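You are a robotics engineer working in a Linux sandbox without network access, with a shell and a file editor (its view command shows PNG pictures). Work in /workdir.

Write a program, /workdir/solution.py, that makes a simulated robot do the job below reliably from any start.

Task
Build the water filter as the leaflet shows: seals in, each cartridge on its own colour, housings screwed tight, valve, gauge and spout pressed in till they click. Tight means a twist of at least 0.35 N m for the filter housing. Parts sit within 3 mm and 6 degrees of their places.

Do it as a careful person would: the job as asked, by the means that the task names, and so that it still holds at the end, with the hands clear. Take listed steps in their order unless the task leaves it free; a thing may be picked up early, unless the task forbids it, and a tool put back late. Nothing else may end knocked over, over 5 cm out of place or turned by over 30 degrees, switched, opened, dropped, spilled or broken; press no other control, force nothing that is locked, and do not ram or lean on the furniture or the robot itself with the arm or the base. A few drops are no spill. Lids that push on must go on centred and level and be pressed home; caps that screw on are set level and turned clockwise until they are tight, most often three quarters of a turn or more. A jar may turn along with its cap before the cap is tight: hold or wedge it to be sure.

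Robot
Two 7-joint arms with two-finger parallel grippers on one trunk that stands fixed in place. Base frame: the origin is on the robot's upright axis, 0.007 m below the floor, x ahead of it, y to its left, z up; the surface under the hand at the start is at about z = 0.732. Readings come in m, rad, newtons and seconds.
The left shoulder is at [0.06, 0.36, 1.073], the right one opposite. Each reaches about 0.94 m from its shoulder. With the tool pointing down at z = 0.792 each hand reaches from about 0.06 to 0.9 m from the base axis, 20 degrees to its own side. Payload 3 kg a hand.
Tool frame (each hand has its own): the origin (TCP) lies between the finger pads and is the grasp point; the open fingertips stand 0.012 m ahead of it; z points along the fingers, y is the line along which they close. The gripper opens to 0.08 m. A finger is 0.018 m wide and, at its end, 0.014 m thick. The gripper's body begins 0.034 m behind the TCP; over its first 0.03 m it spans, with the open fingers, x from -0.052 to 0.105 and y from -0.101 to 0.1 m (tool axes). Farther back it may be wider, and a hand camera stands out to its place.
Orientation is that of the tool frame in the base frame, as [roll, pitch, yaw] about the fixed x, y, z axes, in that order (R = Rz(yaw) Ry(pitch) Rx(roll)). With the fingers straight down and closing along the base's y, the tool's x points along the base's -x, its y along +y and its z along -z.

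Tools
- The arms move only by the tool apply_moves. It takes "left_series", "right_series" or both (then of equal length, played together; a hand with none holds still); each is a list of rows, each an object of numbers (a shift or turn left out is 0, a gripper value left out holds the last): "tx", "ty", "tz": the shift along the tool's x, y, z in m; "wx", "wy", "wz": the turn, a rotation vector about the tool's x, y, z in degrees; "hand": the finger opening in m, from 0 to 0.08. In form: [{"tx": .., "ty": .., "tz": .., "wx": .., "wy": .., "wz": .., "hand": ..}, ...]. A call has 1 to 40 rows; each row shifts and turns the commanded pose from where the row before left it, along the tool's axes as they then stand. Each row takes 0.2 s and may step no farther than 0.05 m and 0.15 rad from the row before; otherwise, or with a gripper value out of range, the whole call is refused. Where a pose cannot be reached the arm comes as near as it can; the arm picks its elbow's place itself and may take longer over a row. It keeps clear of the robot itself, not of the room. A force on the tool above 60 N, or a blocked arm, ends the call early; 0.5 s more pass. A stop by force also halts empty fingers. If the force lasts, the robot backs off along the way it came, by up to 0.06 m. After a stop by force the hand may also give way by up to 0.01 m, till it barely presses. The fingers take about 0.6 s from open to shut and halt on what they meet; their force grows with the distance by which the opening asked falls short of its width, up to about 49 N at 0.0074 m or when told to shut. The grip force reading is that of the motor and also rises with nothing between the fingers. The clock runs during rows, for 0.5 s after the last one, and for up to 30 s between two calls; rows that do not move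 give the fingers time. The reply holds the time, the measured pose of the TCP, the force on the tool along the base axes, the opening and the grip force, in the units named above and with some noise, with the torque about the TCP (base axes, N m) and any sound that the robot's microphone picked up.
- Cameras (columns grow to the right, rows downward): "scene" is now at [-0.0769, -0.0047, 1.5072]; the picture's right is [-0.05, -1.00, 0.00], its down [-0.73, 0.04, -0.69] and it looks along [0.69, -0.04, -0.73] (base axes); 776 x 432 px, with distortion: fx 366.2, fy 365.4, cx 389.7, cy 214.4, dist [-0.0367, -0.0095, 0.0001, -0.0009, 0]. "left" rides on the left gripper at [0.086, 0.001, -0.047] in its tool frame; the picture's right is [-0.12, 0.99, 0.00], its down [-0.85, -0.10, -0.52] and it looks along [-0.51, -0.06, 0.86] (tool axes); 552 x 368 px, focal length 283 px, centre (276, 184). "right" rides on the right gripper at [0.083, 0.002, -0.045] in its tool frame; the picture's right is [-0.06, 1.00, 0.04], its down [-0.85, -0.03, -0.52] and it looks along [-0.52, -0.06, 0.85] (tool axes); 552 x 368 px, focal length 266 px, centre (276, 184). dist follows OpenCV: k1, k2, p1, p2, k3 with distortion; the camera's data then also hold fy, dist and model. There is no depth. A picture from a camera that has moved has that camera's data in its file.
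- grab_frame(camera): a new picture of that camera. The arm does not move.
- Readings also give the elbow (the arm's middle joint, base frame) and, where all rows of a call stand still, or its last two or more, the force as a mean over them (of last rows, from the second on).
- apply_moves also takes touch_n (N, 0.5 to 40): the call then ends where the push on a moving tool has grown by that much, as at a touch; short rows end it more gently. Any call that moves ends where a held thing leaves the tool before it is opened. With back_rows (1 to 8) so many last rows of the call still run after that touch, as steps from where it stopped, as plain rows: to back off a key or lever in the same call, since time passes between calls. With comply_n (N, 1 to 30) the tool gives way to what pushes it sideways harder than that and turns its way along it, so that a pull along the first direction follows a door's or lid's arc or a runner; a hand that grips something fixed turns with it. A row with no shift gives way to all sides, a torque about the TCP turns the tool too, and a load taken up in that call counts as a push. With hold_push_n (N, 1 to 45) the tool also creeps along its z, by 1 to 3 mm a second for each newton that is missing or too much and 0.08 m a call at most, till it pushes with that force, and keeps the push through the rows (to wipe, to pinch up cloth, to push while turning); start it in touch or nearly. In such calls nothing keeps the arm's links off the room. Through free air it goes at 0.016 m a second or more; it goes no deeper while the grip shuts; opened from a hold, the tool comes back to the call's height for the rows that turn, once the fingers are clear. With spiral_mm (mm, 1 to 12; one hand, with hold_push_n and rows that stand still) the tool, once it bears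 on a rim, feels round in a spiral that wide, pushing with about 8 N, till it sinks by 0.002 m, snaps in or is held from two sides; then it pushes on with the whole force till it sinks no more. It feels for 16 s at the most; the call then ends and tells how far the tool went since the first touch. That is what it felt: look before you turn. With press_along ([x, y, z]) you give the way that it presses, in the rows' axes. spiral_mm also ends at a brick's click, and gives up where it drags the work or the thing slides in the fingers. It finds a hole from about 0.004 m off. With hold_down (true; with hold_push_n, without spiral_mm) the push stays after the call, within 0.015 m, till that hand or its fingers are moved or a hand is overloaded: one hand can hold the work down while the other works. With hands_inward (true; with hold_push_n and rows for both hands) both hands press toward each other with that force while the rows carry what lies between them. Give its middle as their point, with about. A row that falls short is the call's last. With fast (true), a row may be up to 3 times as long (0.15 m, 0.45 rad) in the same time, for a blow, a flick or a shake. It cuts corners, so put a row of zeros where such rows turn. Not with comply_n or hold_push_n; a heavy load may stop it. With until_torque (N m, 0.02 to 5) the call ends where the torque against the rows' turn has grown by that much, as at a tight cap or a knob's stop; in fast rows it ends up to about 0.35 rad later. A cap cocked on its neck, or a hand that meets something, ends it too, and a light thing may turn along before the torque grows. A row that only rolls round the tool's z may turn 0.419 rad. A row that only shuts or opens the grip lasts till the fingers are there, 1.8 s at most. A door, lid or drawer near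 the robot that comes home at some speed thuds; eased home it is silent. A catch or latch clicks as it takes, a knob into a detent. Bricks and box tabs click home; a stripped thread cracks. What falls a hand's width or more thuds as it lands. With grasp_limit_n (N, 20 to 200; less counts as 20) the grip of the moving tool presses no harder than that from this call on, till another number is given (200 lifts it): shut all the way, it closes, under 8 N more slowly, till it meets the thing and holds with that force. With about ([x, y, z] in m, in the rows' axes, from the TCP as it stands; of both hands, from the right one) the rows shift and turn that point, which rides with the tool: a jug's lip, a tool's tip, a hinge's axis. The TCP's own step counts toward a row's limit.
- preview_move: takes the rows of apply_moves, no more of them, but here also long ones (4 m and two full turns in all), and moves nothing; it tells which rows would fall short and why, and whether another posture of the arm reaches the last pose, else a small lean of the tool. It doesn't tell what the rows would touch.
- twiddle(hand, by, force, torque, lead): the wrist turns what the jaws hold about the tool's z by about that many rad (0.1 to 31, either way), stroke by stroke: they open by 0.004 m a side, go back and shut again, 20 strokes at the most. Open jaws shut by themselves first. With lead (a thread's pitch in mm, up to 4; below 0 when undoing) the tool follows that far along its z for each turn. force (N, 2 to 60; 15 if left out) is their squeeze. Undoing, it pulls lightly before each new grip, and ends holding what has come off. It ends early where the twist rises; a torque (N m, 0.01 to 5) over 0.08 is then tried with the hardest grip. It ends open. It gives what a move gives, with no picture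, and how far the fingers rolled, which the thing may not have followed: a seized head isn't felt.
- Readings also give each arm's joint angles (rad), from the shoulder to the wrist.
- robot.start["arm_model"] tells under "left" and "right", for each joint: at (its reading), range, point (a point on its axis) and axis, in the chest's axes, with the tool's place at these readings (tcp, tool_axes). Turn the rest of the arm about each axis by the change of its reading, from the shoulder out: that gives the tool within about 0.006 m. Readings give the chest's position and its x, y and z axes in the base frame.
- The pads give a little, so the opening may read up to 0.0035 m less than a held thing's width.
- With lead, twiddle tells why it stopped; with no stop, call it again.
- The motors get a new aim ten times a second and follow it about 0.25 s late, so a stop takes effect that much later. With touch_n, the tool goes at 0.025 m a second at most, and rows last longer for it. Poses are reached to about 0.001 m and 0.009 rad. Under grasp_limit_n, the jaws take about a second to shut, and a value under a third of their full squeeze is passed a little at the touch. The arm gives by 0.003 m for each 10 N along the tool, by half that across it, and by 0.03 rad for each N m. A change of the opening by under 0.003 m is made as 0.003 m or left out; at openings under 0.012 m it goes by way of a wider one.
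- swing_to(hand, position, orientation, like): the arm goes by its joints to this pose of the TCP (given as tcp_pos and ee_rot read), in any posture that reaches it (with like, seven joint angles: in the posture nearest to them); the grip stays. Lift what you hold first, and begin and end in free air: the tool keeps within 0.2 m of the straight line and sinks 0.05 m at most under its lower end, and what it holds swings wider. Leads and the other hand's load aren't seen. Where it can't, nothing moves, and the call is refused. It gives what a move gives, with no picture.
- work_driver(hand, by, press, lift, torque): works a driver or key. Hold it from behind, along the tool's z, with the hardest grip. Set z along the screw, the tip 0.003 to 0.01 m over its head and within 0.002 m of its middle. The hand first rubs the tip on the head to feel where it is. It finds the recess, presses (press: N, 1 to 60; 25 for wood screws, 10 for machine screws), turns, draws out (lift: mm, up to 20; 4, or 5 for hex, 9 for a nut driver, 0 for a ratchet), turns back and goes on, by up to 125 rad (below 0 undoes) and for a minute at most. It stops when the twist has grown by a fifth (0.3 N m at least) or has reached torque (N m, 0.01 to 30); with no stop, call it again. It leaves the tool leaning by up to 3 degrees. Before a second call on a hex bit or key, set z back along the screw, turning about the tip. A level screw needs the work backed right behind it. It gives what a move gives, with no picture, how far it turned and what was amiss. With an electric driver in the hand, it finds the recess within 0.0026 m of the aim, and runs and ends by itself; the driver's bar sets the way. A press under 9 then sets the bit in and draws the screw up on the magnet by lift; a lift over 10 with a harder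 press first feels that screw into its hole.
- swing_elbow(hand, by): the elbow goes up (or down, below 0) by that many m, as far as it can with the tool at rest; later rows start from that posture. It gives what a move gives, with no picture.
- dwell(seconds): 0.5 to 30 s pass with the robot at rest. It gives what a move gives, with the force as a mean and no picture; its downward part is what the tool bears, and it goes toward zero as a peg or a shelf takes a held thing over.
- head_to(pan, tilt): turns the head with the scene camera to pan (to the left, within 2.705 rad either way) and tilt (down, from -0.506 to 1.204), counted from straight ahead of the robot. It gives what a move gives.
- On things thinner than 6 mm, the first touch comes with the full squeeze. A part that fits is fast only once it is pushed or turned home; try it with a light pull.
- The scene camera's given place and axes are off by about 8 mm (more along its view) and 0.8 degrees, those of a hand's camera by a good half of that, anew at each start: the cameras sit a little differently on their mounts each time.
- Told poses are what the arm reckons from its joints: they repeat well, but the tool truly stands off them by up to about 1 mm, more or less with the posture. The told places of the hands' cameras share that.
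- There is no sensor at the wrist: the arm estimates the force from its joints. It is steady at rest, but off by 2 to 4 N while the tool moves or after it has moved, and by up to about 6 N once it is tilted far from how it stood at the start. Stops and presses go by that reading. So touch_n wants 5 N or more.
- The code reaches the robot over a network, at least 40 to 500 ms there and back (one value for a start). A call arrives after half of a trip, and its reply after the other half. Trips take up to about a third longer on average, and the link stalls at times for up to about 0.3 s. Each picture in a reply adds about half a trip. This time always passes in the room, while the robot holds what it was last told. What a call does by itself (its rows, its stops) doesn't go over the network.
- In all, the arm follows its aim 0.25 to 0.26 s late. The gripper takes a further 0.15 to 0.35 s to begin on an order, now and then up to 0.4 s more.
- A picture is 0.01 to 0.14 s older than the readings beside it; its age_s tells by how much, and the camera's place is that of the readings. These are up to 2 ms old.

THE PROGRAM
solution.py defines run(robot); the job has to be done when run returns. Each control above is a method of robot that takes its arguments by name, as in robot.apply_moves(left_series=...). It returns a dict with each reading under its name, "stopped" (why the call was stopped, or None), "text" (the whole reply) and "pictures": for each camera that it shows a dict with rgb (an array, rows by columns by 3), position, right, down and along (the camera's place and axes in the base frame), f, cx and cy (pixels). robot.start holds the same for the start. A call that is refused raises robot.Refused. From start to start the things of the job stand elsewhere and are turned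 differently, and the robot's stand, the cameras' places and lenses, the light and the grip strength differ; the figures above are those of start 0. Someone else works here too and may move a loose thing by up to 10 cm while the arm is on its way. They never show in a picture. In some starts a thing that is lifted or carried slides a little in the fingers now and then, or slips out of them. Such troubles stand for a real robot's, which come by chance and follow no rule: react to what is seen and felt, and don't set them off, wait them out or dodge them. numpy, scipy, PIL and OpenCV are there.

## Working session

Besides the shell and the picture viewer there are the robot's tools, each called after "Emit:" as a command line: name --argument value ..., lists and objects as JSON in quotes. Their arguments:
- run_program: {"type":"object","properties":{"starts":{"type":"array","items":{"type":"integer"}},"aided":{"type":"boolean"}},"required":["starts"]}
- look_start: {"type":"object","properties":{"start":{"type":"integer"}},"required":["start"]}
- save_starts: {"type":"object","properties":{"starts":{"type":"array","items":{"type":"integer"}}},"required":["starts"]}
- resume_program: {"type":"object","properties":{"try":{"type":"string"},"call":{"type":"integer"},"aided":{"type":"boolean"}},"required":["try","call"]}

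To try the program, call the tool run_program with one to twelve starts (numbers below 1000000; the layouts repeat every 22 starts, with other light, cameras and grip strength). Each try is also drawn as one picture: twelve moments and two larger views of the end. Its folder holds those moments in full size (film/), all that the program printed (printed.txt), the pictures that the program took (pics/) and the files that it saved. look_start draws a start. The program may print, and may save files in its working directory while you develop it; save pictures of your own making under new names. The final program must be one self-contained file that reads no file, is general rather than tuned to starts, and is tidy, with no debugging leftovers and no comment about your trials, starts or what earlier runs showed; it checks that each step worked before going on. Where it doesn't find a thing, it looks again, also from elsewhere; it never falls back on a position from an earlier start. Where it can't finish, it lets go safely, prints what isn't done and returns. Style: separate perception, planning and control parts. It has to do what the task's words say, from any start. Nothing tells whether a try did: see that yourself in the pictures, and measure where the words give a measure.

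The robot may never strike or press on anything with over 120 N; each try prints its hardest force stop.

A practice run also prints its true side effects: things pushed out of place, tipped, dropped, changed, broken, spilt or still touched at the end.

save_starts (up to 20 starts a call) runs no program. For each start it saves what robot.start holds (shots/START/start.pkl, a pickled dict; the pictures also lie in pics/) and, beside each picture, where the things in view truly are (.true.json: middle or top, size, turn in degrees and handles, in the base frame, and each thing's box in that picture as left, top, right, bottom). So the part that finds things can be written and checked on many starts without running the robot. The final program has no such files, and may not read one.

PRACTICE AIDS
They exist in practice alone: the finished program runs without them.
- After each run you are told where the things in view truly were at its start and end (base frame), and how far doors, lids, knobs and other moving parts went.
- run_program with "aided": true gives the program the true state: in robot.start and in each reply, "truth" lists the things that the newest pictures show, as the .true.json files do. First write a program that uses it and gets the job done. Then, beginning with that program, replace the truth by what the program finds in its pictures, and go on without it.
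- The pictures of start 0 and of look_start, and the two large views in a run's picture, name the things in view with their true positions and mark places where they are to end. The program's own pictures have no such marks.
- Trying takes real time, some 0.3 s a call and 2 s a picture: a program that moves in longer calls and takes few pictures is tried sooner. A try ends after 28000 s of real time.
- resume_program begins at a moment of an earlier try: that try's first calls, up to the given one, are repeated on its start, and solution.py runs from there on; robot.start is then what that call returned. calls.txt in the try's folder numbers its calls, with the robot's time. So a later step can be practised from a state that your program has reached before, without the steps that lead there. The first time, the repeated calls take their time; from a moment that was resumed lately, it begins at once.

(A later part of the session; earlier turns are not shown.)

```bash
cd /workdir && cat src/t_rig.py && cat src/g_views.py
```

```text
# ======================================================================================
# Control
# ======================================================================================

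ROW_SHIFT, ROW_TURN, ROW_ROLL, CALL_ROWS = 0.045, 0.14, 0.41, 40
GIVE = 0.15 * MM
FEEL, BUMP = 8.0, 12.0
EMPTY = 1.5 * MM


class Refusal(Failure):
    """The robot would not do what it was told."""


def plain(values):
    return [float(value) for value in values]


def row(shift=(0, 0, 0), turn=(0, 0, 0)):
    return dict(zip(("tx", "ty", "tz", "wx", "wy", "wz"), plain([*shift, *np.degrees(turn)])))


def rows_between(start, end, step=ROW_SHIFT):
    distance, angle = gap(start, end)
    poses = blend(start, end, np.linspace(0, 1, int(max(distance / step, angle / ROW_TURN)) + 2))
    return [row(place(move), rotvec(move[:3, :3])) for move in inverse(poses[:-1]) @ poses[1:]]


class Rig:
    """The robot's controls in terms of poses; keeps the limbs up to date with every reply."""

    def __init__(self, robot):
        self.robot, self.clicks = robot, 0
        self.limbs = {hand: Limb(Arm(robot.start, hand), None, None, 0.0) for hand in HANDS}
        self.note(robot.start)
        self.aims = {hand: limb.tool for hand, limb in self.limbs.items()}

    def note(self, reply):
        self.reply = reply
        self.clicks += any("heard" in line and ("snap" in line or "click" in line) for line in reply["text"].lower().splitlines())
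        for hand, limb in self.limbs.items():
            limb.joints, limb.opening = np.array(reply[f"{hand}_joint angles"]), reply[f"{hand}_width"]
            limb.put(pose(reply[f"{hand}_tcp_pos"], Rotation.from_euler("xyz", reply[f"{hand}_ee_rot"]).as_matrix()))

    def force(self, hand):
        return np.array(self.reply[f"{hand}_contact_force"])

    def call(self, name, **arguments):
        try:
            self.note(getattr(self.robot, name)(**arguments))
        except self.robot.Refused as refusal:
            raise Refusal(f"{name} was refused: {refusal}") from None
        for hand, limb in self.limbs.items():
            if limb.load and (limb.opening < EMPTY or "left the tool" in str(self.reply["stopped"])):
                lost, limb.load, limb.opening, self.aims[hand] = limb.load, None, 0.0, limb.tool
                raise Failure(f"the {lost.kind.name} slipped out of the fingers")
        return self.reply["stopped"]

    def swing(self, hand, joints, tool=None, splits=4):
        """Goes to a posture by the joints, in pieces short enough for the hand and its load to keep to the planned way."""
        limb = self.limbs[hand]
        tool = limb.arm.tool(joints) if tool is None else tool
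        way = place(limb.arm.tool(limb.joints + np.linspace(0, 1, 9)[:, None] * (joints - limb.joints)))
        bulge = norm(np.cross(way - way[0], unit(way[-1] - way[0]))).max()
        dip, most = min(way[0, 2], way[-1, 2]) - way[:, 2].min(), 0.95 if limb.load else np.inf
        if bulge < 0.12 and dip < 0.03 and np.abs(joints - limb.joints).max() < most and self.try_swing(hand, joints, tool):
            self.aims[hand] = limb.tool if self.reply["stopped"] else tool
        elif not splits:
            self.line(hand, tool)
        else:
            self.swing(hand, (limb.joints + joints) / 2, None, splits - 1)
            self.swing(hand, joints, tool, splits - 1)
        if self.reply["stopped"]:
            raise Failure(f"the {hand} arm was stopped on its way: {self.reply['stopped']}")

    def try_swing(self, hand, joints, tool):
        try:
            self.call("swing_to", hand=hand, position=plain(place(tool)), like=plain(joints),
                      orientation=plain(Rotation.from_matrix(tool[:3, :3]).as_euler("xyz")))
        except Refusal:
            return False
        return True

    def play(self, hand, rows, **options):
        """Runs rows and tells why they were stopped, if they were."""
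        for start in range(0, len(rows), CALL_ROWS):
            if self.call("apply_moves", **{f"{hand}_series": rows[start:start + CALL_ROWS]}, **options):
                break
        return self.reply["stopped"]

    def line(self, hand, *goals, step=ROW_SHIFT, **options):
        """Moves the tool straight from pose to pose and tells why it was stopped, if it was."""
        rows = [piece for start, end in zip((self.aims[hand], *goals), goals) for piece in rows_between(start, end, step)]
        stopped = self.play(hand, rows, **options)
        self.aims[hand] = self.limbs[hand].tool if stopped else goals[-1]
        return stopped

    def feel(self, hand, goal, force=FEEL, step=ROW_SHIFT):
        """Moves the tool straight to a pose or till it touches something. A touch counts once it comes twice at one place."""
        for _ in range(5):
            before = self.limbs[hand].tool
            if not self.line(hand, goal, step=step, touch_n=force):
                return False
            if gap(before, self.limbs[hand].tool)[0] < 1.5 * MM:
                break
        return True

    def aim_for(self, hand, goal):
        """The aim that brings the tool to a nearby pose, given the little by which it now misses its aim."""
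        return goal @ inverse(self.limbs[hand].tool) @ self.aims[hand]

    def feel_for_hole(self, hand, width):
        limb = self.limbs[hand]
        self.play(hand, [{}] * 3, hold_push_n=8, spiral_mm=width / MM, press_along=plain(-limb.tool[2, :3]))
        self.aims[hand] = limb.tool

    def bear_down(self, hand, force):
        """Presses with a tool that points down and is held where it is."""
        aim = self.aims[hand]
        self.line(hand, raised(aim, self.limbs[hand].tool[2, 3] - aim[2, 3] - 3.3 * GIVE * force))

    def press(self, hand, goal, force):
        """Pushes a tool that points down towards a pose with about the given force."""
        self.line(hand, raised(goal, -2.3 * GIVE * force), step=2.5 * MM, touch_n=force)

    def press_till_click(self, hand):
        """Presses a gripped part straight down, harder step by step and yielding sideways; tells whether it clicked."""
        limb, start, idle, clicks = self.limbs[hand], self.aims[hand], self.force(hand), self.clicks
        origin, slant = place(limb.tool), -EZ
        for depth in np.arange(4, 40, 2.5) * MM:
            if self.line(hand, shifted(start, depth * slant)) or self.clicks > clicks or norm(self.force(hand)) > 50:
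                break
            slant = slant + (GIVE * (self.force(hand) - idle) + origin - place(limb.tool)) * (1, 1, 0) / depth
        self.line(hand, raised(start, limb.tool[2, 3] - origin[2]))
        return self.clicks > clicks

    def roll(self, hand, angle, step=ROW_ROLL, **options):
        """Rolls the tool about its own axis; tells how far it got and why it was stopped, if it was."""
        limb, count = self.limbs[hand], int(abs(angle) / step) + 1
        tool, wrist = limb.tool, limb.joints[6]
        stopped = self.play(hand, [row(turn=angle / count * EZ)] * count, **options)
        about_right = np.sign(angle) * abs(limb.joints[6] - wrist)
        rolled = about_right + wrap(angle_about(tool[:3, 2], tool[:3, 0], limb.tool[:3, 0]) - about_right)
        self.aims[hand] = limb.tool if stopped else self.aims[hand] @ turned(EZ, angle)
        return rolled, stopped

    def grip(self, hand, opening, **options):
        self.play(hand, [{"hand": float(np.clip(opening, 0, MAX_OPENING))}], **options)
        return self.limbs[hand].opening

    def picture(self, camera):
        return self.robot.grab_frame(camera=camera)["pictures"][camera]


# ======================================================================================
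# Perception
# ======================================================================================

OPPONENT = np.array([[0.2, 0.2, 0.2], [0.9, -0.9, 0], [-0.45, -0.45, 0.9]], np.float32)


def ramp(values, low, high):
    return np.clip((values - low) / (high - low), 0, 1)


def sample(image, pixels):
    """An image's values at pixel positions; zero outside it."""
    pixels = pixels.astype(np.float32)
    return cv2.remap(image, pixels[..., 0], pixels[..., 1], cv2.INTER_LINEAR)


def backdrop(light, plain):
    """The table's brightness across a picture, followed smoothly from its usual value over the plain pixels."""
    values, level = light[::6, ::6], 0.0
    for tolerance, blur in ((0.4, 40), (0.25, 20), (0.15, 10)):
        weight = (plain[::6, ::6] * np.exp(-((values - level) / tolerance) ** 2)).astype(np.float32)
        level = level + ndimage.gaussian_filter(weight * (values - level), blur) / (ndimage.gaussian_filter(weight, blur) + 0.04)
    return cv2.resize(level, light.shape[::-1])


def camera_pose(picture):
    return pose_from_axes(picture["position"], [picture["right"], picture["down"], picture["along"]])


@dataclass(eq=False)
class Camera:
    """A hand's camera: its told pose on the tool, its true pose in the told one, and the table's colour as it sees it."""
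    mount: np.ndarray
    pose: np.ndarray = field(default_factory=lambda: np.eye(4))
    grey: np.ndarray = None


class View:
    """A picture with its camera's geometry and the parts of it that the robot covers."""

    def __init__(self, picture, camera, balls):
        self.picture, self.camera, self.balls = picture, camera, balls
        self.rgb, self.told = picture["rgb"], camera_pose(picture)
        self.focal, self.centre = picture["f"], np.array([picture["cx"], picture["cy"]]) - 0.5
        self.lens = np.array([[self.focal, 0, self.centre[0]], [0, self.focal, self.centre[1]], [0, 0, 1]])

    @property
    def pose(self):
        return self.told @ self.camera.pose

    def project(self, points):
        """Pixel positions and depths."""
        local = apply(inverse(self.pose), points)
        depth = np.maximum(local[..., 2], 1e-4)
        return self.focal * local[..., :2] / depth[..., None] + self.centre, depth

    @cached_property
    def cover(self):
        """The depth at which the robot blocks each pixel."""
        cover = np.full(self.rgb.shape[:2], 9.0, np.float32)
        pixels, depths = self.project(self.balls[:, :3])
        for index in np.argsort(-depths):
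            if depths[index] > max(1.3 * self.balls[index, 3], 0.03):
                slant = np.hypot(1, norm(pixels[index] - self.centre) / self.focal)
                radius = self.focal * (self.balls[index, 3] + 3 * MM) / depths[index] * min(slant, 1.4)
                cv2.circle(cover, tuple(int(value) for value in pixels[index]), int(radius), float(depths[index]), -1)
        cover[:3], cover[-3:], cover[:, :3], cover[:, -3:] = 0, 0, 0, 0
        return cover

    def shows(self, points):
        """Tells for each point whether it lies in the picture, with nothing of the robot before it."""
        pixels, depth = self.project(points)
        column, line = np.moveaxis(np.clip(pixels.round(), 0, np.array(self.cover.shape[::-1]) - 1).astype(int), -1, 0)
        return self.cover[line, column] > depth

    @cached_property
    def balanced(self):
        """The picture scaled so that the table is about 1 in each channel."""
        return cv2.GaussianBlur((self.rgb / self.camera.grey).astype(np.float32), (0, 0), 0.7)

    @cached_property
    def tone(self):
        return self.balanced @ OPPONENT.T

    @cached_property
    def colours(self):
        """For each colour, how much each pixel looks like it."""
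        red, green, blue = np.moveaxis(np.log(self.balanced + 0.08), -1, 0)
        warm, cool, light = red - green, blue - green, np.log(self.balanced.mean(-1) + 0.02)
        chroma = np.hypot(warm, cool)
        reddish = ramp(np.minimum(warm, warm + cool), 0.2, 0.55)
        rough = cv2.morphologyEx(light, cv2.MORPH_GRADIENT, np.ones((3, 3)))
        light = light - backdrop(light, (chroma < 0.08) & (rough < 0.12))
        white = ramp(chroma, 0.3, 0.15) * ramp(light, 0.03, 0.55)
        shaded = ramp(chroma, 0.25, 0.15) * ramp(light, -0.45, -0.2) * ramp(cv2.blur(warm, (3, 3)), 0.025, 0.075)
        return {"table": ramp(chroma, 0.16, 0.08) * ramp(np.abs(light + 0.1), 0.5, 0.35) * ramp(rough, 0.25, 0.15),
                "white": np.maximum(white, 0.45 * shaded),
                "paper": cv2.morphologyEx(white, cv2.MORPH_CLOSE, np.ones((15, 15))),
                "black": ramp(chroma, 0.4, 0.2) * ramp(light, -0.08, -0.7),
                "blue": ramp(cool - warm, 0.25, 0.7),
                "clear": ramp(cool - warm, 0.03, 0.13),
                "red": reddish,
                "orange": ramp(warm - cool, 0.6, 1.0) * ramp(warm, 0.28, 0.4) * (1 - reddish),
                "wood": ramp(np.minimum(warm, -cool), 0.05, 0.16) * ramp(warm - cool, 1.1, 0.8),
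                "brass": ramp(-cool, 0.1, 0.35) * ramp(warm, 0, 0.1),
                "metal": ramp(chroma, 0.3, 0.15) * ramp(rough, 0.15, 0.5)}

    def flattened(self, image, grid, height):
        """An image of this view laid onto a level grid."""
        local = inverse(self.pose)[:3] @ np.array([[0, grid.step, grid.low[0]], [grid.step, 0, grid.low[1]], [0, 0, height], [0, 0, 1]])
        flat = cv2.warpPerspective(image, self.lens @ local, grid.shape[::-1], flags=cv2.INTER_LINEAR | cv2.WARP_INVERSE_MAP)
        lines, columns = np.ogrid[:grid.shape[0], :grid.shape[1]]
        flat[local[2, 0] * columns + local[2, 1] * lines + local[2, 2] < 0.02] = 0
        return flat

    def rays(self, columns, lines):
        """The rays through pixels, each as long as it takes to reach a depth of one."""
        local = np.stack([columns - self.centre[0], lines - self.centre[1], np.full(lines.shape, self.focal)], -1)
        return local.reshape(-1, 3) @ self.pose[:3, :3].T / self.focal

    def scene(self, things, stride=4):
        """For each pixel the depth of the known thing that it shows, and the number of that thing's colour."""
        lines, columns = np.mgrid[:self.rgb.shape[0]:stride, :self.rgb.shape[1]:stride] + (stride - 1) / 2
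        depth, colours = (values.reshape(lines.shape).repeat(stride, 0).repeat(stride, 1)[:self.rgb.shape[0], :self.rgb.shape[1]]
                          for values in cast(things, place(self.pose), self.rays(columns, lines)))
        return np.minimum(depth, self.cover).astype(np.float32), colours.astype(np.uint8)

    def pixels_of(self, thing, others):
        """Evenly spread pixels at which the thing should show: their lines and columns, and the colours due there."""
        corners = self.project(apply(thing.pose, thing.kind.corners))[0]
        low, high = np.clip([corners.min(0), corners.max(0)], 0, self.cover.shape[::-1]).astype(int)
        stride = max(1, int(np.sqrt(np.prod(high - low) / 900)))
        lines, columns = np.mgrid[low[1]:high[1]:stride, low[0]:high[0]:stride].reshape(2, -1)
        eye, rays = place(self.pose), self.rays(columns, lines)
        depth, colours = cast([thing], eye, rays, thing)
        shown = np.nonzero(depth < self.cover[lines, columns])[0]
        shown = shown[depth[shown] <= cast(others, eye, rays[shown], thing)[0]]
        return lines[shown], columns[shown], colours[shown], stride ** 2


@dataclass
class Outline:
    """Points on a thing's visible edges, with their tangents, the colours on both sides and the edges' own colours."""
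    points: np.ndarray
    tangents: np.ndarray
    sides: np.ndarray
    colours: np.ndarray

    def __getitem__(self, chosen):
        return Outline(self.points[chosen], self.tangents[chosen], self.sides[chosen], self.colours[chosen])

    @property
    def changes(self):
        """How the tone should change across each edge."""
        return (TONES[self.sides[:, 0]] - TONES[self.sides[:, 1]]) @ OPPONENT.T


def outline(thing, eye, step, others=()):
    pieces = [solid.contour(apply(inverse(thing.pose), eye), step) for solid in thing.looks]
    points, tangents = map(np.vstack, zip(*pieces))
    points, tangents = apply(thing.pose, points), tangents @ thing.pose[:3, :3].T
    colours = np.repeat([COLOURS.index(solid.colour) for solid in thing.looks], [len(piece[0]) for piece in pieces])
    rays = points - eye
    across = 0.35 * MM * unit(np.cross(tangents, rays))
    depth, sides = cast({thing, *others}, eye, np.vstack([rays + across, rays - across]), thing)
    visible = depth.reshape(2, -1).max(0) > 1 - 1.2 * MM / norm(rays)
    return Outline(points, tangents, sides.reshape(2, -1).T, colours)[visible]


@dataclass
class Match:
    """An outline's points with the edges that a view shows near them."""
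    view: View
    thing: Thing
    points: np.ndarray
    edges: np.ndarray
    normals: np.ndarray
    lengths: np.ndarray
    strengths: np.ndarray
    colours: np.ndarray

    def errors(self):
        """By how many pixels each point misses its edge, and how that changes when the point moves."""
        pixels, depth = self.view.project(apply(self.thing.pose, self.points))
        outward = ((pixels - self.view.centre) * self.normals).sum(1)
        slopes = np.column_stack([self.view.focal * self.normals, -outward]) / depth[:, None]
        return ((pixels - self.edges) * self.normals).sum(1), slopes @ self.view.pose[:3, :3].T


def match(thing, view, reach, others):
    """Looks across a thing's outline, as far as the reach, for the edges that suit it best; None if it does not show."""
    eye = place(view.pose)
    scale = view.focal / norm(thing.middle - eye)
    if not view.shows(apply(thing.pose, thing.kind.balls[:, :3])).any():
        return None
    step = max(3.5 / scale, thing.kind.reach / 30)
    line = outline(thing, eye, step, others)
    line = line[view.shows(line.points)]
    if len(line.points) < 6:
        return None
    pixels, _ = view.project(line.points)
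    along = view.project(line.points + step * line.tangents)[0] - pixels
    lengths, along = norm(along), unit(along)
    normals = along[:, ::-1] * (1, -1)
    window = np.clip(reach * scale, 1.5, 30)
    offsets = np.arange(-np.ceil(2 * window) - 2, np.ceil(2 * window) + 3) / 2
    strip = pixels[:, None] + offsets[:, None] * normals[:, None]
    profile = sum(sample(view.tone, strip + side * along[:, None]) for side in (-1, 0, 1)) / 3
    change = profile[:, 2:] - profile[:, :-2]
    size = norm(change)
    suits = np.einsum("nsc,nc->ns", unit(change), unit(line.changes))
    shady = 0.5 if thing.kind.mark.colour == "white" else 0.15
    suits = np.where(norm(line.changes)[:, None] > 0.1, shady + (1 - shady) * ramp(suits, 0.0, 0.8), 0.8)
    strength = (np.tanh(size / (profile[:, 1:-1, 0] + 0.25) / 0.09) * suits)[:, 1:-1]
    peaks = (size[:, 1:-1] >= size[:, 2:]) & (size[:, 1:-1] >= size[:, :-2])
    best = (peaks * strength * np.exp(-(offsets[2:-2] / window) ** 2)).argmax(1)
    rows = np.arange(len(best))
    before, at, after = (size[rows, best + shift] for shift in range(3))
    offset = offsets[best + 2] + 0.5 * np.clip(0.5 * (before - after) / np.minimum(before - 2 * at + after, -1e-9), -1, 1)
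    return Match(view, thing, apply(inverse(thing.pose), line.points), pixels + offset[:, None] * normals, normals, lengths,
                 (peaks * strength)[rows, best], line.colours)


class Unknown:
    """A thing or a camera whose pose is in doubt: by so much along and about the given axes."""

    def __init__(self, owner, shifts, turns, frame=None):
        self.owner, self.first, self.change = owner, owner.pose, np.zeros(6)
        self.doubt = np.concatenate([np.broadcast_to(shifts, 3) * MM, np.broadcast_to(turns, 3) * DEG])
        self.frame = frame if frame is not None else np.eye(4) if isinstance(owner, Camera) else pose(owner.middle)

    def slopes(self, found, slopes):
        """How a match's errors change with this pose."""
        if self.owner is found.thing:
            frame, sign = self.frame @ pose(self.change[:3]), 1
        else:
            frame, sign = found.view.told, -(self.owner is found.view.camera)
        levers = apply(found.thing.pose, found.points) - place(frame)
        return sign * np.hstack([slopes @ frame[:3, :3], np.cross(levers, slopes) @ frame[:3, :3]])

    def move(self, step):
        self.change += step
        self.owner.pose = self.frame @ pose(self.change[:3], rotation(self.change[3:])) @ inverse(self.frame) @ self.first


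def on_table(thing, shift=8.0, turn=10.0, height=0.7, tilt=0.1):
    return Unknown(thing, (shift, shift, height), (tilt, tilt, turn))


def fit(unknowns, views, others, reach=6 * MM):
    """Moves things and cameras till the things' outlines lie on the edges in the views."""
    things = [unknown.owner for unknown in unknowns if isinstance(unknown.owner, Thing)]
    stiffness = np.concatenate([unknown.doubt for unknown in unknowns]) ** -2
    for window in np.geomspace(reach, 1.0 * MM, 3 + int(2 * np.log(reach / MM))):
        matches = list(filter(None, (match(thing, view, window, [*things, *others]) for thing in things for view in views)))
        if not matches:
            return
        errors, slopes, weights, widths = [], [], [], []
        for found in matches:
            error, slope = found.errors()
            errors.append(error)
            slopes.append(np.hstack([unknown.slopes(found, slope) for unknown in unknowns]))
            weights.append(found.strengths * found.lengths / (4 + found.lengths.sum() / 120))
            widths.append(np.full(len(error), 0.4 + 0.3 * window * found.view.focal / norm(found.thing.middle - place(found.view.pose))))
        errors, slopes, weights, widths = map(np.concatenate, (errors, slopes, weights, widths))
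        change, step = np.concatenate([unknown.change for unknown in unknowns]), np.zeros(len(stiffness))
        for softness in (3, 2, 1.5, 1, 1, 1):
            weighted = slopes.T * (weights / (1 + ((errors + slopes @ step) / (softness * widths)) ** 2) ** 2)
            step = -np.linalg.solve(weighted @ slopes + np.diag(stiffness), weighted @ errors + stiffness * change)
        for unknown, part in zip(unknowns, step.reshape(-1, 6)):
            unknown.move(part)


def slide(thing, views, others, step, counts):
    """Shifts a thing by up to so many steps along each axis, to where its outline best parts the colours; tells how well."""
    shifts = step * (np.indices(2 * np.array(counts) + 1).reshape(3, -1, 1).T[0] - counts)[:, None]
    met, shown = np.zeros((2, len(shifts)))
    for view in views:
        if view.shows(thing.middle):
            eye = place(view.pose)
            line = outline(thing, eye, thing.kind.reach / 8, others)
            line = line[line.sides[:, 0] != line.sides[:, 1]]
            if len(line.points):
                across = max(0.8 * step, norm(thing.middle - eye) / view.focal) * unit(np.cross(line.tangents, line.points - eye))
                one, two = (sample(view.tone, view.project(line.points + side * across + shifts)[0]) for side in (1, -1))
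                change = np.einsum("snc,nc->sn", one - two, unit(line.changes)) / (one[..., 0] + two[..., 0] + 0.5)
                seen = view.shows(line.points + shifts)
                met, shown = met + (np.tanh(change / 0.07) * seen).sum(1), shown + seen.sum(1)
    scores = met / (shown + 60)
    thing.pose = shifted(thing.pose, shifts[scores.argmax(), 0])
    return max(scores.max(), 0)


def fit_resting(thing, views, others, reach=6 * MM, **doubt):
    """Fits a thing that rests at a known height; that may give a little in the fit, for the cameras' own errors."""
    height = thing.middle[2]
    fit([on_table(thing, **{"tilt": thing.kind.wobble, **doubt})], views, others, reach)
    thing.pose = raised(thing.pose, height - thing.middle[2])


def support(thing, views, others):
    """The share of a thing's outline, colour by colour, that lies on edges in the views; less if little of it shows."""
    shown, met, extent = np.zeros(len(COLOURS)), np.zeros(len(COLOURS)), 0.0
    for found in filter(None, (match(thing, view, 1.5 * MM, others) for view in views)):
        scale = found.view.focal / norm(thing.middle - place(found.view.pose))
        close = np.exp(-0.5 * (found.errors()[0] / (0.6 + 0.2 * thing.kind.grain * scale)) ** 2)
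        np.add.at(shown, found.colours, found.lengths)
        np.add.at(met, found.colours, found.lengths * found.strengths * close)
        extent += found.lengths.sum() / scale
    weights = np.sqrt(shown)
    return (weights * met / (shown + 3)).sum() / (weights.sum() + 1e-9) * np.tanh(extent / (3 * thing.kind.reach))


def likeness(thing, views, others):
    """How well the views show, colour by colour, the thing's colours where they are due."""
    shown, met = np.zeros((2, len(COLOURS)))
    for view in views:
        lines, columns, colours, area = view.pixels_of(thing, others)
        for colour in set(colours):
            values = view.colours[COLOURS[colour]][lines, columns][colours == colour]
            shown[colour] += area * len(values)
            met[colour] += area * ramp(values, 0, 0.5).sum()
    weights = shown ** 0.3
    return np.exp((weights * np.log((met + 2) / (shown + 4) + 0.05)).sum() / (weights.sum() + 1e-9)) - 0.05


def credit(thing, views, others):
    """How far the views bear out that the thing is there: about 0.1 where it isn't and 0.6 where it is."""
    return support(thing, views, others) * likeness(thing, views, others)


def dial_turn(gauge, views):
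    """By how much a gauge's needle and scale are turned from where its pose has them; None if they do not show clearly."""
    angles, scores = wrap(circle(360)), np.zeros(360)
    shifts = Grid(mm(-1.5, -1.5), mm(1.6, 1.6), 0.3 * MM).points(0).reshape(-1, 1, 1, 3)
    marks = apply(gauge.pose, apply(turned(EZ, angles), DIAL_MARKS) + shifts)
    for view in views:
        if view.shows(marks[0, ::30]).all() and angle_between(place(view.pose) - gauge.middle, gauge.pose[:3, 2]) < 55 * DEG:
            green = sample(view.balanced[..., 1], view.project(marks)[0].reshape(len(shifts), -1, 2))
            green = green.reshape(marks.shape[:-1]).mean(-1).min(0)
            scores += 1 - green / np.median(green)
    best = scores.argmax()
    rival = scores[np.abs(wrap(angles - angles[best])) > 15 * DEG].max()
    return angles[best] if scores[best] > 1.15 * rival + 0.01 else None


def table_colour(views, height):
    points = Grid((0.42, -0.4), (0.85, 0.35), 0.01).points(height).reshape(-1, 3)
    return np.median(np.vstack([view.rgb[tuple(view.project(points[view.shows(points)])[0].astype(int).T[::-1])] for view in views]), 0)
```

```bash
cd /workdir && cat src/u_scout.py
```

```text
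class Mover:
    """Takes the arms through free space."""

    def __init__(self, rig, planner):
        self.rig, self.planner = rig, planner

    def follow(self, hand, joints, tool=None):
        route = self.planner.route(hand, joints)
        for index, posture in enumerate(route or (), 1):
            self.rig.swing(hand, posture, tool if index == len(route) else None)
        return route is not None

    def park(self, hand):
        limb, rest = self.rig.limbs[hand], self.planner.rest_posture(hand)
        return limb.arm.travel(limb.joints, rest) < 0.05 or self.follow(hand, rest)

    def go(self, hand, joints, tool, then=()):
        """Goes to a posture. The other arm makes way, also for the postures that come then."""
        limbs = self.rig.limbs
        crowded = ball_gap(limbs[hand].balls(np.vstack([joints, *then])), limbs[other(hand)].balls()).min() < 0.012
        if crowded or not self.follow(hand, joints, tool):
            aside = self.park(other(hand)) or self.park(hand) and self.park(other(hand))
            if not (aside and self.follow(hand, joints, tool)):
                raise Failure(f"the {hand} arm finds no way")


NOMINAL_TABLE = 0.73
WHOLE_TABLE, WORK_AREA = ((0.22, -0.95), (1.2, 0.95)), ((0.25, -0.72), (1.05, 0.65))
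STOCK = {BLOCK: 1, SEAL: 3, REST: 1, HOUSING: 3, **dict.fromkeys(CARTRIDGES.values(), 1), VALVE: 1, GAUGE: 1, SPOUT: 1}
SLIDES = np.array([np.eye(4), *pose(9 * MM * np.array([EX, -EX, EZ, -EZ, 2 * EZ])), *turned(EY, np.array(both_ways(12, 24)) * DEG)])
BARRELS = (HOUSING, *CARTRIDGES.values())


def in_hand(limb):
    """The doubt about a load's pose. The spout's chrome shows poorly, but pads on both sides of its bend leave it little play."""
    if limb.load.kind is SPOUT and abs(limb.grasp.frame[1, 1]) > 0.9:
        return Unknown(limb.load, (0.3, 0.04, 0.15), (0.02, 1, 0.3), limb.tool)
    lean = 1 if limb.load.kind in BARRELS else 3
    return Unknown(limb.load, (5, 1, 5), (lean, 8, lean), limb.tool)


def held_frame(limb):
    """The pose of a load in the tool's frame. A barrel's axis can only lie midway between the pads."""
    frame = inverse(limb.grasp.frame)
    if limb.load.kind in BARRELS:
        frame = pose(axes=rotation(np.cross(frame[:3, 2], unit(frame[:3, 2] * (1, 0, 1))))) @ frame
        frame[1, 3] = 0
    return frame


class Scout:
    """Takes pictures with the hands' cameras and keeps the world in step with them."""

    def __init__(self, rig, tactician, mover):
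        self.rig, self.tactician, self.mover = rig, tactician, mover
        self.planner, self.world = tactician.planner, tactician.world
        self.cameras = {hand: Camera(inverse(limb.tool) @ camera_pose(rig.robot.start["pictures"][hand]))
                        for hand, limb in rig.limbs.items()}

    def view(self, hand):
        limb, camera, picture = self.rig.limbs[hand], self.cameras[hand], self.rig.picture(hand)
        limb.put(camera_pose(picture) @ inverse(camera.mount))
        bare = replace(self.rig.limbs[other(hand)], load=None)
        return View(picture, camera, np.vstack([carried(limb.tool, finger_balls(limb.opening)), bare.balls()]))

    def post(self, hand, points, **wishes):
        """Brings a hand's camera to where it sees the points; tells whether that could be done."""
        stop = self.planner.viewpoint(hand, points, self.cameras[hand].mount, **wishes)
        return stop is not None and self.mover.follow(hand, stop.joints[0], stop.tools[0])

    def eye(self, hand):
        return self.rig.limbs[hand].tool @ self.cameras[hand].mount

    def survey(self, scatter=0.0):
        """Views from above that cover the table."""
        views = []
        for hand, side in zip(HANDS, (1, -1)):
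            self.mover.park(other(hand))
            for x, y in ((0.55, 0.62), (0.45, 0.36), (0.8, 0.36), (0.8, 0.1), (0.45, 0.1)):
                point = (x, side * y - 0.04, self.world.table) + scatter * heading(self.planner.random.uniform(-np.pi, np.pi))
                if self.post(hand, [point], distance=0.43, elevation=85 * DEG):
                    views.append(self.view(hand))
        return views

    def circle(self, hand, points, distance, elevations):
        """Views of some points from several sides, with the camera turned several ways."""
        views, sides, rights = [], [], []
        self.mover.park(other(hand))
        for elevation in elevations:
            if self.post(hand, points, distance=distance, elevation=elevation * DEG, unlike=sides, unrolled=rights):
                views.append(self.view(hand))
                sides.append(place(self.eye(hand)) - np.mean(points, axis=0))
                rights.append(self.eye(hand)[:3, 0])
        return views

    def circle_base(self):
        points = apply(self.world.base.pose, list(SOCKETS.values())) + COLLAR_TOP * EZ
        return [view for hand in HANDS[::-1] for view in self.circle(hand, points, 0.23, (35, 45, 75))]

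    def circle_spot(self, spot, distance):
        hand = min(HANDS, key=lambda hand: norm(self.rig.limbs[hand].arm.shoulder - spot))
        return self.circle(hand, [np.minimum(spot, (9, 9, self.world.table + 0.07))], distance, (85, 55, 55))

    def calibrate(self, views, height, *reaches):
        """Finds how the cameras truly sit on the hands, by the base, whose height is in doubt by so much."""
        base, told = self.world.base, [Unknown(camera, 4, 0.4) for camera in self.cameras.values()]
        for reach in reaches:
            fit([on_table(base, 15, 8, height, base.kind.wobble), *told], views, self.world.things, reach * MM)
        level, base.pose = base.pose[2, 3], raised(base.pose, self.world.table - base.pose[2, 3])
        self.world.set_table(level)
        return [View(view.picture, view.camera, view.balls) for view in views]

    def find_base(self, views):
        """Finds the base, and with it the table's height and how the cameras sit; tells whether it was found."""
        world, results = self.world, []
        world.things, level = [], world.table
        for _, base in Search(views, world, *WORK_AREA).candidates(BASE, [0])[:4]:
            world.things, world.table = [base], level
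            for camera in self.cameras.values():
                camera.pose = np.eye(4)
            fit([on_table(base, 30, height=12)], views, [], 25 * MM)
            self.calibrate(views, 12, 15, 5)
            results.append((credit(base, views, []), base, [camera.pose for camera in self.cameras.values()]))
        trust, base, poses = max(results, key=score_of, default=(0, None, None))
        if trust > DOUBTFUL:
            world.things, world.table = [base], base.pose[2, 3]
            for camera, frame in zip(self.cameras.values(), poses):
                camera.pose = frame
        return trust > DOUBTFUL

    def feel_table(self):
        """Finds the table's exact height by a light touch with the fingertips."""
        rig, world, hold = self.rig, self.world, self.tactician.probe()
        if hold:
            rig.grip(hold.hand, hold.grasp.opening)
            self.mover.go(hold.hand, hold.joints[0], hold.tools[0], hold.joints)
            rig.line(hold.hand, raised(hold.tools[1], 12 * MM), touch_n=BUMP)
            if rig.feel(hold.hand, raised(hold.tools[1], -14 * MM), step=1.2 * MM):
                rig.bear_down(hold.hand, 5)
                error = rig.limbs[hold.hand].tool[2, 3] - hold.tools[1][2, 3]
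                world.set_table(world.table + error * (abs(error) < 7 * MM))
            rig.line(hold.hand, hold.tools[0])

    def take_stock(self):
        """Finds everything on the table."""
        world, views = self.world, []
        for hand, tool in self.rig.aims.items():
            if tool[2, 3] < world.table + 0.35:
                self.rig.line(hand, raised(tool, world.table + 0.36 - tool[2, 3]))
        for scatter in (0, 0.08, 0.12):
            world.things, world.table = [Thing(UNSEEN, pose(NOMINAL_TABLE * EZ))], NOMINAL_TABLE
            views += self.survey(scatter)
            for camera in self.cameras.values():
                camera.grey = table_colour([view for view in views if view.camera is camera], world.table)
            if self.find_base(views):
                break
        else:
            raise Failure("the base is not to be seen")
        self.find_missing(self.calibrate(views, 12, 3))
        world.mark_extent()
        views = self.calibrate(self.circle_base() + views, 12, 6, 3)
        self.feel_table()
        views, earlier, world.things = self.calibrate(views, 0.01, 3, 2), world.things, [world.base]
        self.find_missing(views, earlier)
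        world.mark_extent()

    def review(self, spot, seat):
        """Finds everything anew, with a closer look at one spot; gives the part that sits in the seat, if one does."""
        world = self.world
        mouth = place(seat.frame(world.base, seat.mouth))
        close = self.circle_spot(mouth, 0.28)
        views = close + (self.circle_spot(spot, 0.33) if norm((spot - mouth)[:2]) > 0.1 else []) + self.survey(scatter=0.05)
        earlier = [thing for thing in world.things if thing.kind.lowest(thing.pose) < world.table + REST_TOP + 3 * MM]
        base, world.things = world.base, []
        self.find_again(base, views, 0.2)
        world.things = [base, *world.mounted]
        world.follow_base()
        self.refresh(base, views)
        self.find_missing(views, earlier)
        trust, part = Search(close, world, *WORK_AREA).in_seat(seat)
        complete = len(world.all_of(seat.kind)) == STOCK[seat.kind]
        rival = min(world.loose(seat.kind), key=lambda thing: credit(thing, views, world.things)) if complete else None
        if trust > (credit(rival, views, world.things) if rival else DOUBTFUL):
            world.forget(rival)
            world.things.append(part)
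            return part
        self.track_down(seat.kind, views, spot)
        return next((seal for seal in world.loose(SEAL) if seat.kind is SEAL and seat.distance(base, seal) < 16 * MM), None)

    def track_down(self, kind, views, spot):
        """Makes sure from close by of the loose things of a kind, and looks round a spot and elsewhere for one that is missing."""
        world = self.world
        for thing in world.loose(kind):
            if credit(thing, views, world.things) < CERTAIN:
                self.relocate(thing)
        if len(world.all_of(kind)) < STOCK[kind]:
            guess = Search(views, world, spot - 0.25, spot + 0.25).find(kind)[1]
            for point in [spot, *([guess.middle] if guess else []), *Search(views, world, *WORK_AREA).patches(kind, 3)]:
                if len(world.all_of(kind)) < STOCK[kind]:
                    self.relocate(Thing(kind, flat_pose(*point[:2], world.table, 0.0) @ kind.rests[0]))

    def find_again(self, thing, views, reach):
        """Looks round the place where a thing was and moves it to where it is; tells whether it was found."""
        search, kind = Search(views, self.world, thing.middle - reach, thing.middle + reach), thing.kind
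        trust, found = search.best([(1, replace(thing))], tilt=3 * kind.wobble)
        if kind is not SPOUT or trust < DOUBTFUL:
            trust, found = max((1.2 * trust, found), search.find(kind), key=score_of)
        if trust < 0.8 * CERTAIN and kind not in (BASE, SPOUT):
            odd_trust, odd = search.tumbled(kind)
            trust, found = max((trust, found), (0.75 * odd_trust, odd), key=score_of)
        there = trust > (DOUBTFUL if kind is SPOUT else 0.75 * LIKELY)
        thing.pose = found.pose if there else thing.pose
        return there

    def relocate(self, thing):
        """Finds a loose part anew from close by, or forgets it; tells whether it was found."""
        views = self.circle_spot(thing.middle, 0.18 + thing.kind.reach)
        self.world.forget(thing)
        there = self.find_again(thing, views, 0.11)
        if there:
            self.world.things.append(thing)
        return there

    def find_missing(self, views, earlier=()):
        """Finds what is not known; the places of things seen earlier are tried too."""
        world = self.world
        self.find_leaflets(views, CERTAIN)
        for kind, count in STOCK.items():
            for _ in range(count - len(world.all_of(kind))):
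                search = Search(views, world, *WORK_AREA)
                unmoved = search.best([(1, replace(thing)) for thing in earlier if thing.kind is kind])
                trust, thing = max(search.in_block() if kind is SPOUT else search.find(kind), unmoved, key=score_of)
                if trust > DOUBTFUL:
                    world.things.append(thing)
        self.find_leaflets(views, LIKELY)
        world.clutter = Search(views, world, *WHOLE_TABLE).clutter()

    def find_leaflets(self, views, least):
        """Finds the first leaflet, and the second if it has the least credit."""
        for needed in (LIKELY, least)[len(self.world.all_of(LEAFLET)):]:
            trust, leaflet = Search(views, self.world, *WHOLE_TABLE).find(LEAFLET)
            if trust > needed:
                self.world.things.append(leaflet)

    def refresh(self, thing, views, height=1.0):
        """Brings the pose of a thing that lies on the table or sits on the base up to date."""
        world = self.world
        if thing in world.mounted:
            self.refresh(world.base, views)
            fit([on_table(thing, 1, 15, height, 2)], views, world.things, 4 * MM)
            world.mount(thing)
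        else:
            fit_resting(thing, views, world.things, 8 * MM)
            world.follow_base()
            if thing.kind is SPOUT:
                self.place_by_block(thing, views)
        if credit(thing, views, world.things) < UNLIKELY and support(thing, views, world.things) < 0.33:
            raise Failure(f"the {thing.kind.name} is not where it was")

    def place_by_block(self, spout, views):
        """Places a spout that stands in the block by the block, which shows far better than chrome."""
        for block in self.world.all_of(BLOCK):
            fit_resting(block, views, self.world.things, 4 * MM)
            spout.pose = next((frame for frame in block.pose @ SPOUT_IN_BLOCK
                               if norm(apply(frame, SPOUT.middle) - spout.middle) < 9 * MM), spout.pose)

    def base_turn(self, hands, seat, most):
        """Finds how far the base has been turned clockwise about a seat, by the given angle at most; zero if it is hidden."""
        world, views, before = self.world, [self.view(hand) for hand in hands], self.world.base.pose

        def try_out(frame):
            world.move_base(frame)
            return credit(world.base, views, world.things), frame

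        angles = np.arange(0, max(most, 0) + 2 * DEG, 1.5 * DEG)
        trust, frame = max(map(try_out, before @ pose(seat.spot) @ turned(EZ, -angles) @ pose(-seat.spot)), key=score_of)
        try_out(frame if trust > 0.7 * DOUBTFUL else before)
        if trust > 0.7 * DOUBTFUL:
            self.refresh(world.base, views)
        return angle_about(EZ, world.base.pose[:3, 0], before[:3, 0])

    def watch(self, hold, seat):
        """Brings the free hand's camera to where it sees a part enter its seat; tells whether that could be done."""
        heights = mm(2, 14, 80, 120) if seat.kind in BARRELS else mm(2, 14)
        points = place(seat.frame(self.world.base, seat.mouth)) + heights[:, None] * EZ
        own_view = place(hold.tools[1] @ self.cameras[hold.hand].mount) - points[0]
        return self.post(other(hold.hand), points, elevation=28 * DEG, work=hold.joints, unlike=[own_view, hold.tools[1][:3, 0]])

    def measure_load(self, hand, watched):
        """Measures how a hand holds its load, which may have slid, and where the base stands against it."""
        limb, world = self.rig.limbs[hand], self.world
        views = [self.view(camera) for camera in [other(hand)] * watched + [hand]]
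        load, found = limb.load, []
        for frame in limb.tool @ SLIDES @ held_frame(limb):
            load.pose = frame
            fit([in_hand(limb)], views, world.things, 5 * MM)
            trust = np.mean([support(load, [view], world.things) for view in views]) * (0.4 + likeness(load, views, world.things))
            shift, turn = gap(limb.grasp.frame, inverse(load.pose) @ limb.tool)
            found.append(((trust + 0.15) * np.exp(-shift / 0.05 - turn / (90 * DEG)) - 0.15, load.pose))
        trust, load.pose = max(found, key=score_of)
        if trust < UNLIKELY:
            raise Failure(f"the {load.kind.name} is not to be seen in the fingers")
        self.refresh(world.base, views)
        unknowns = [in_hand(limb), on_table(world.base, 5, 3, 1.5, 0.01)]
        if watched:
            views[0].camera = replace(views[0].camera)
            unknowns.append(Unknown(views[0].camera, 0.8, 0.1))
        fit(unknowns, views, world.things, 3 * MM)
        load.pose, world.base.pose = raised(np.array([load.pose, world.base.pose]), world.table - world.base.pose[2, 3])
        world.follow_base()
        limb.grasp = replace(limb.grasp, frame=inverse(load.pose) @ limb.tool)
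        return views

    def inspect(self, part, seat):
        """Measures from two sides how a part sits in its seat."""
        hand = min(HANDS, key=lambda hand: norm(place(self.rig.limbs[hand].tool) - part.middle))
        views = [self.view(hand)]
        top = apply(part.pose, part.kind.corners.max(0) * EZ)
        if self.post(hand, [top], distance=0.16, elevation=80 * DEG, unlike=[place(self.eye(hand)) - top]):
            views.append(self.view(hand))
        self.refresh(part, views, height=0.1 if part.kind is SPOUT else 5)
        if not seat.holds(self.world.base, part):
            raise Failure(f"the {seat.name} stands askew")
        if part.kind is GAUGE:
            turn = dial_turn(part, views)
            if turn is None:
                raise Failure("the gauge's needle is not to be seen")
            part.pose = part.pose @ turned(EZ, turn)
            self.world.mount(part)
```

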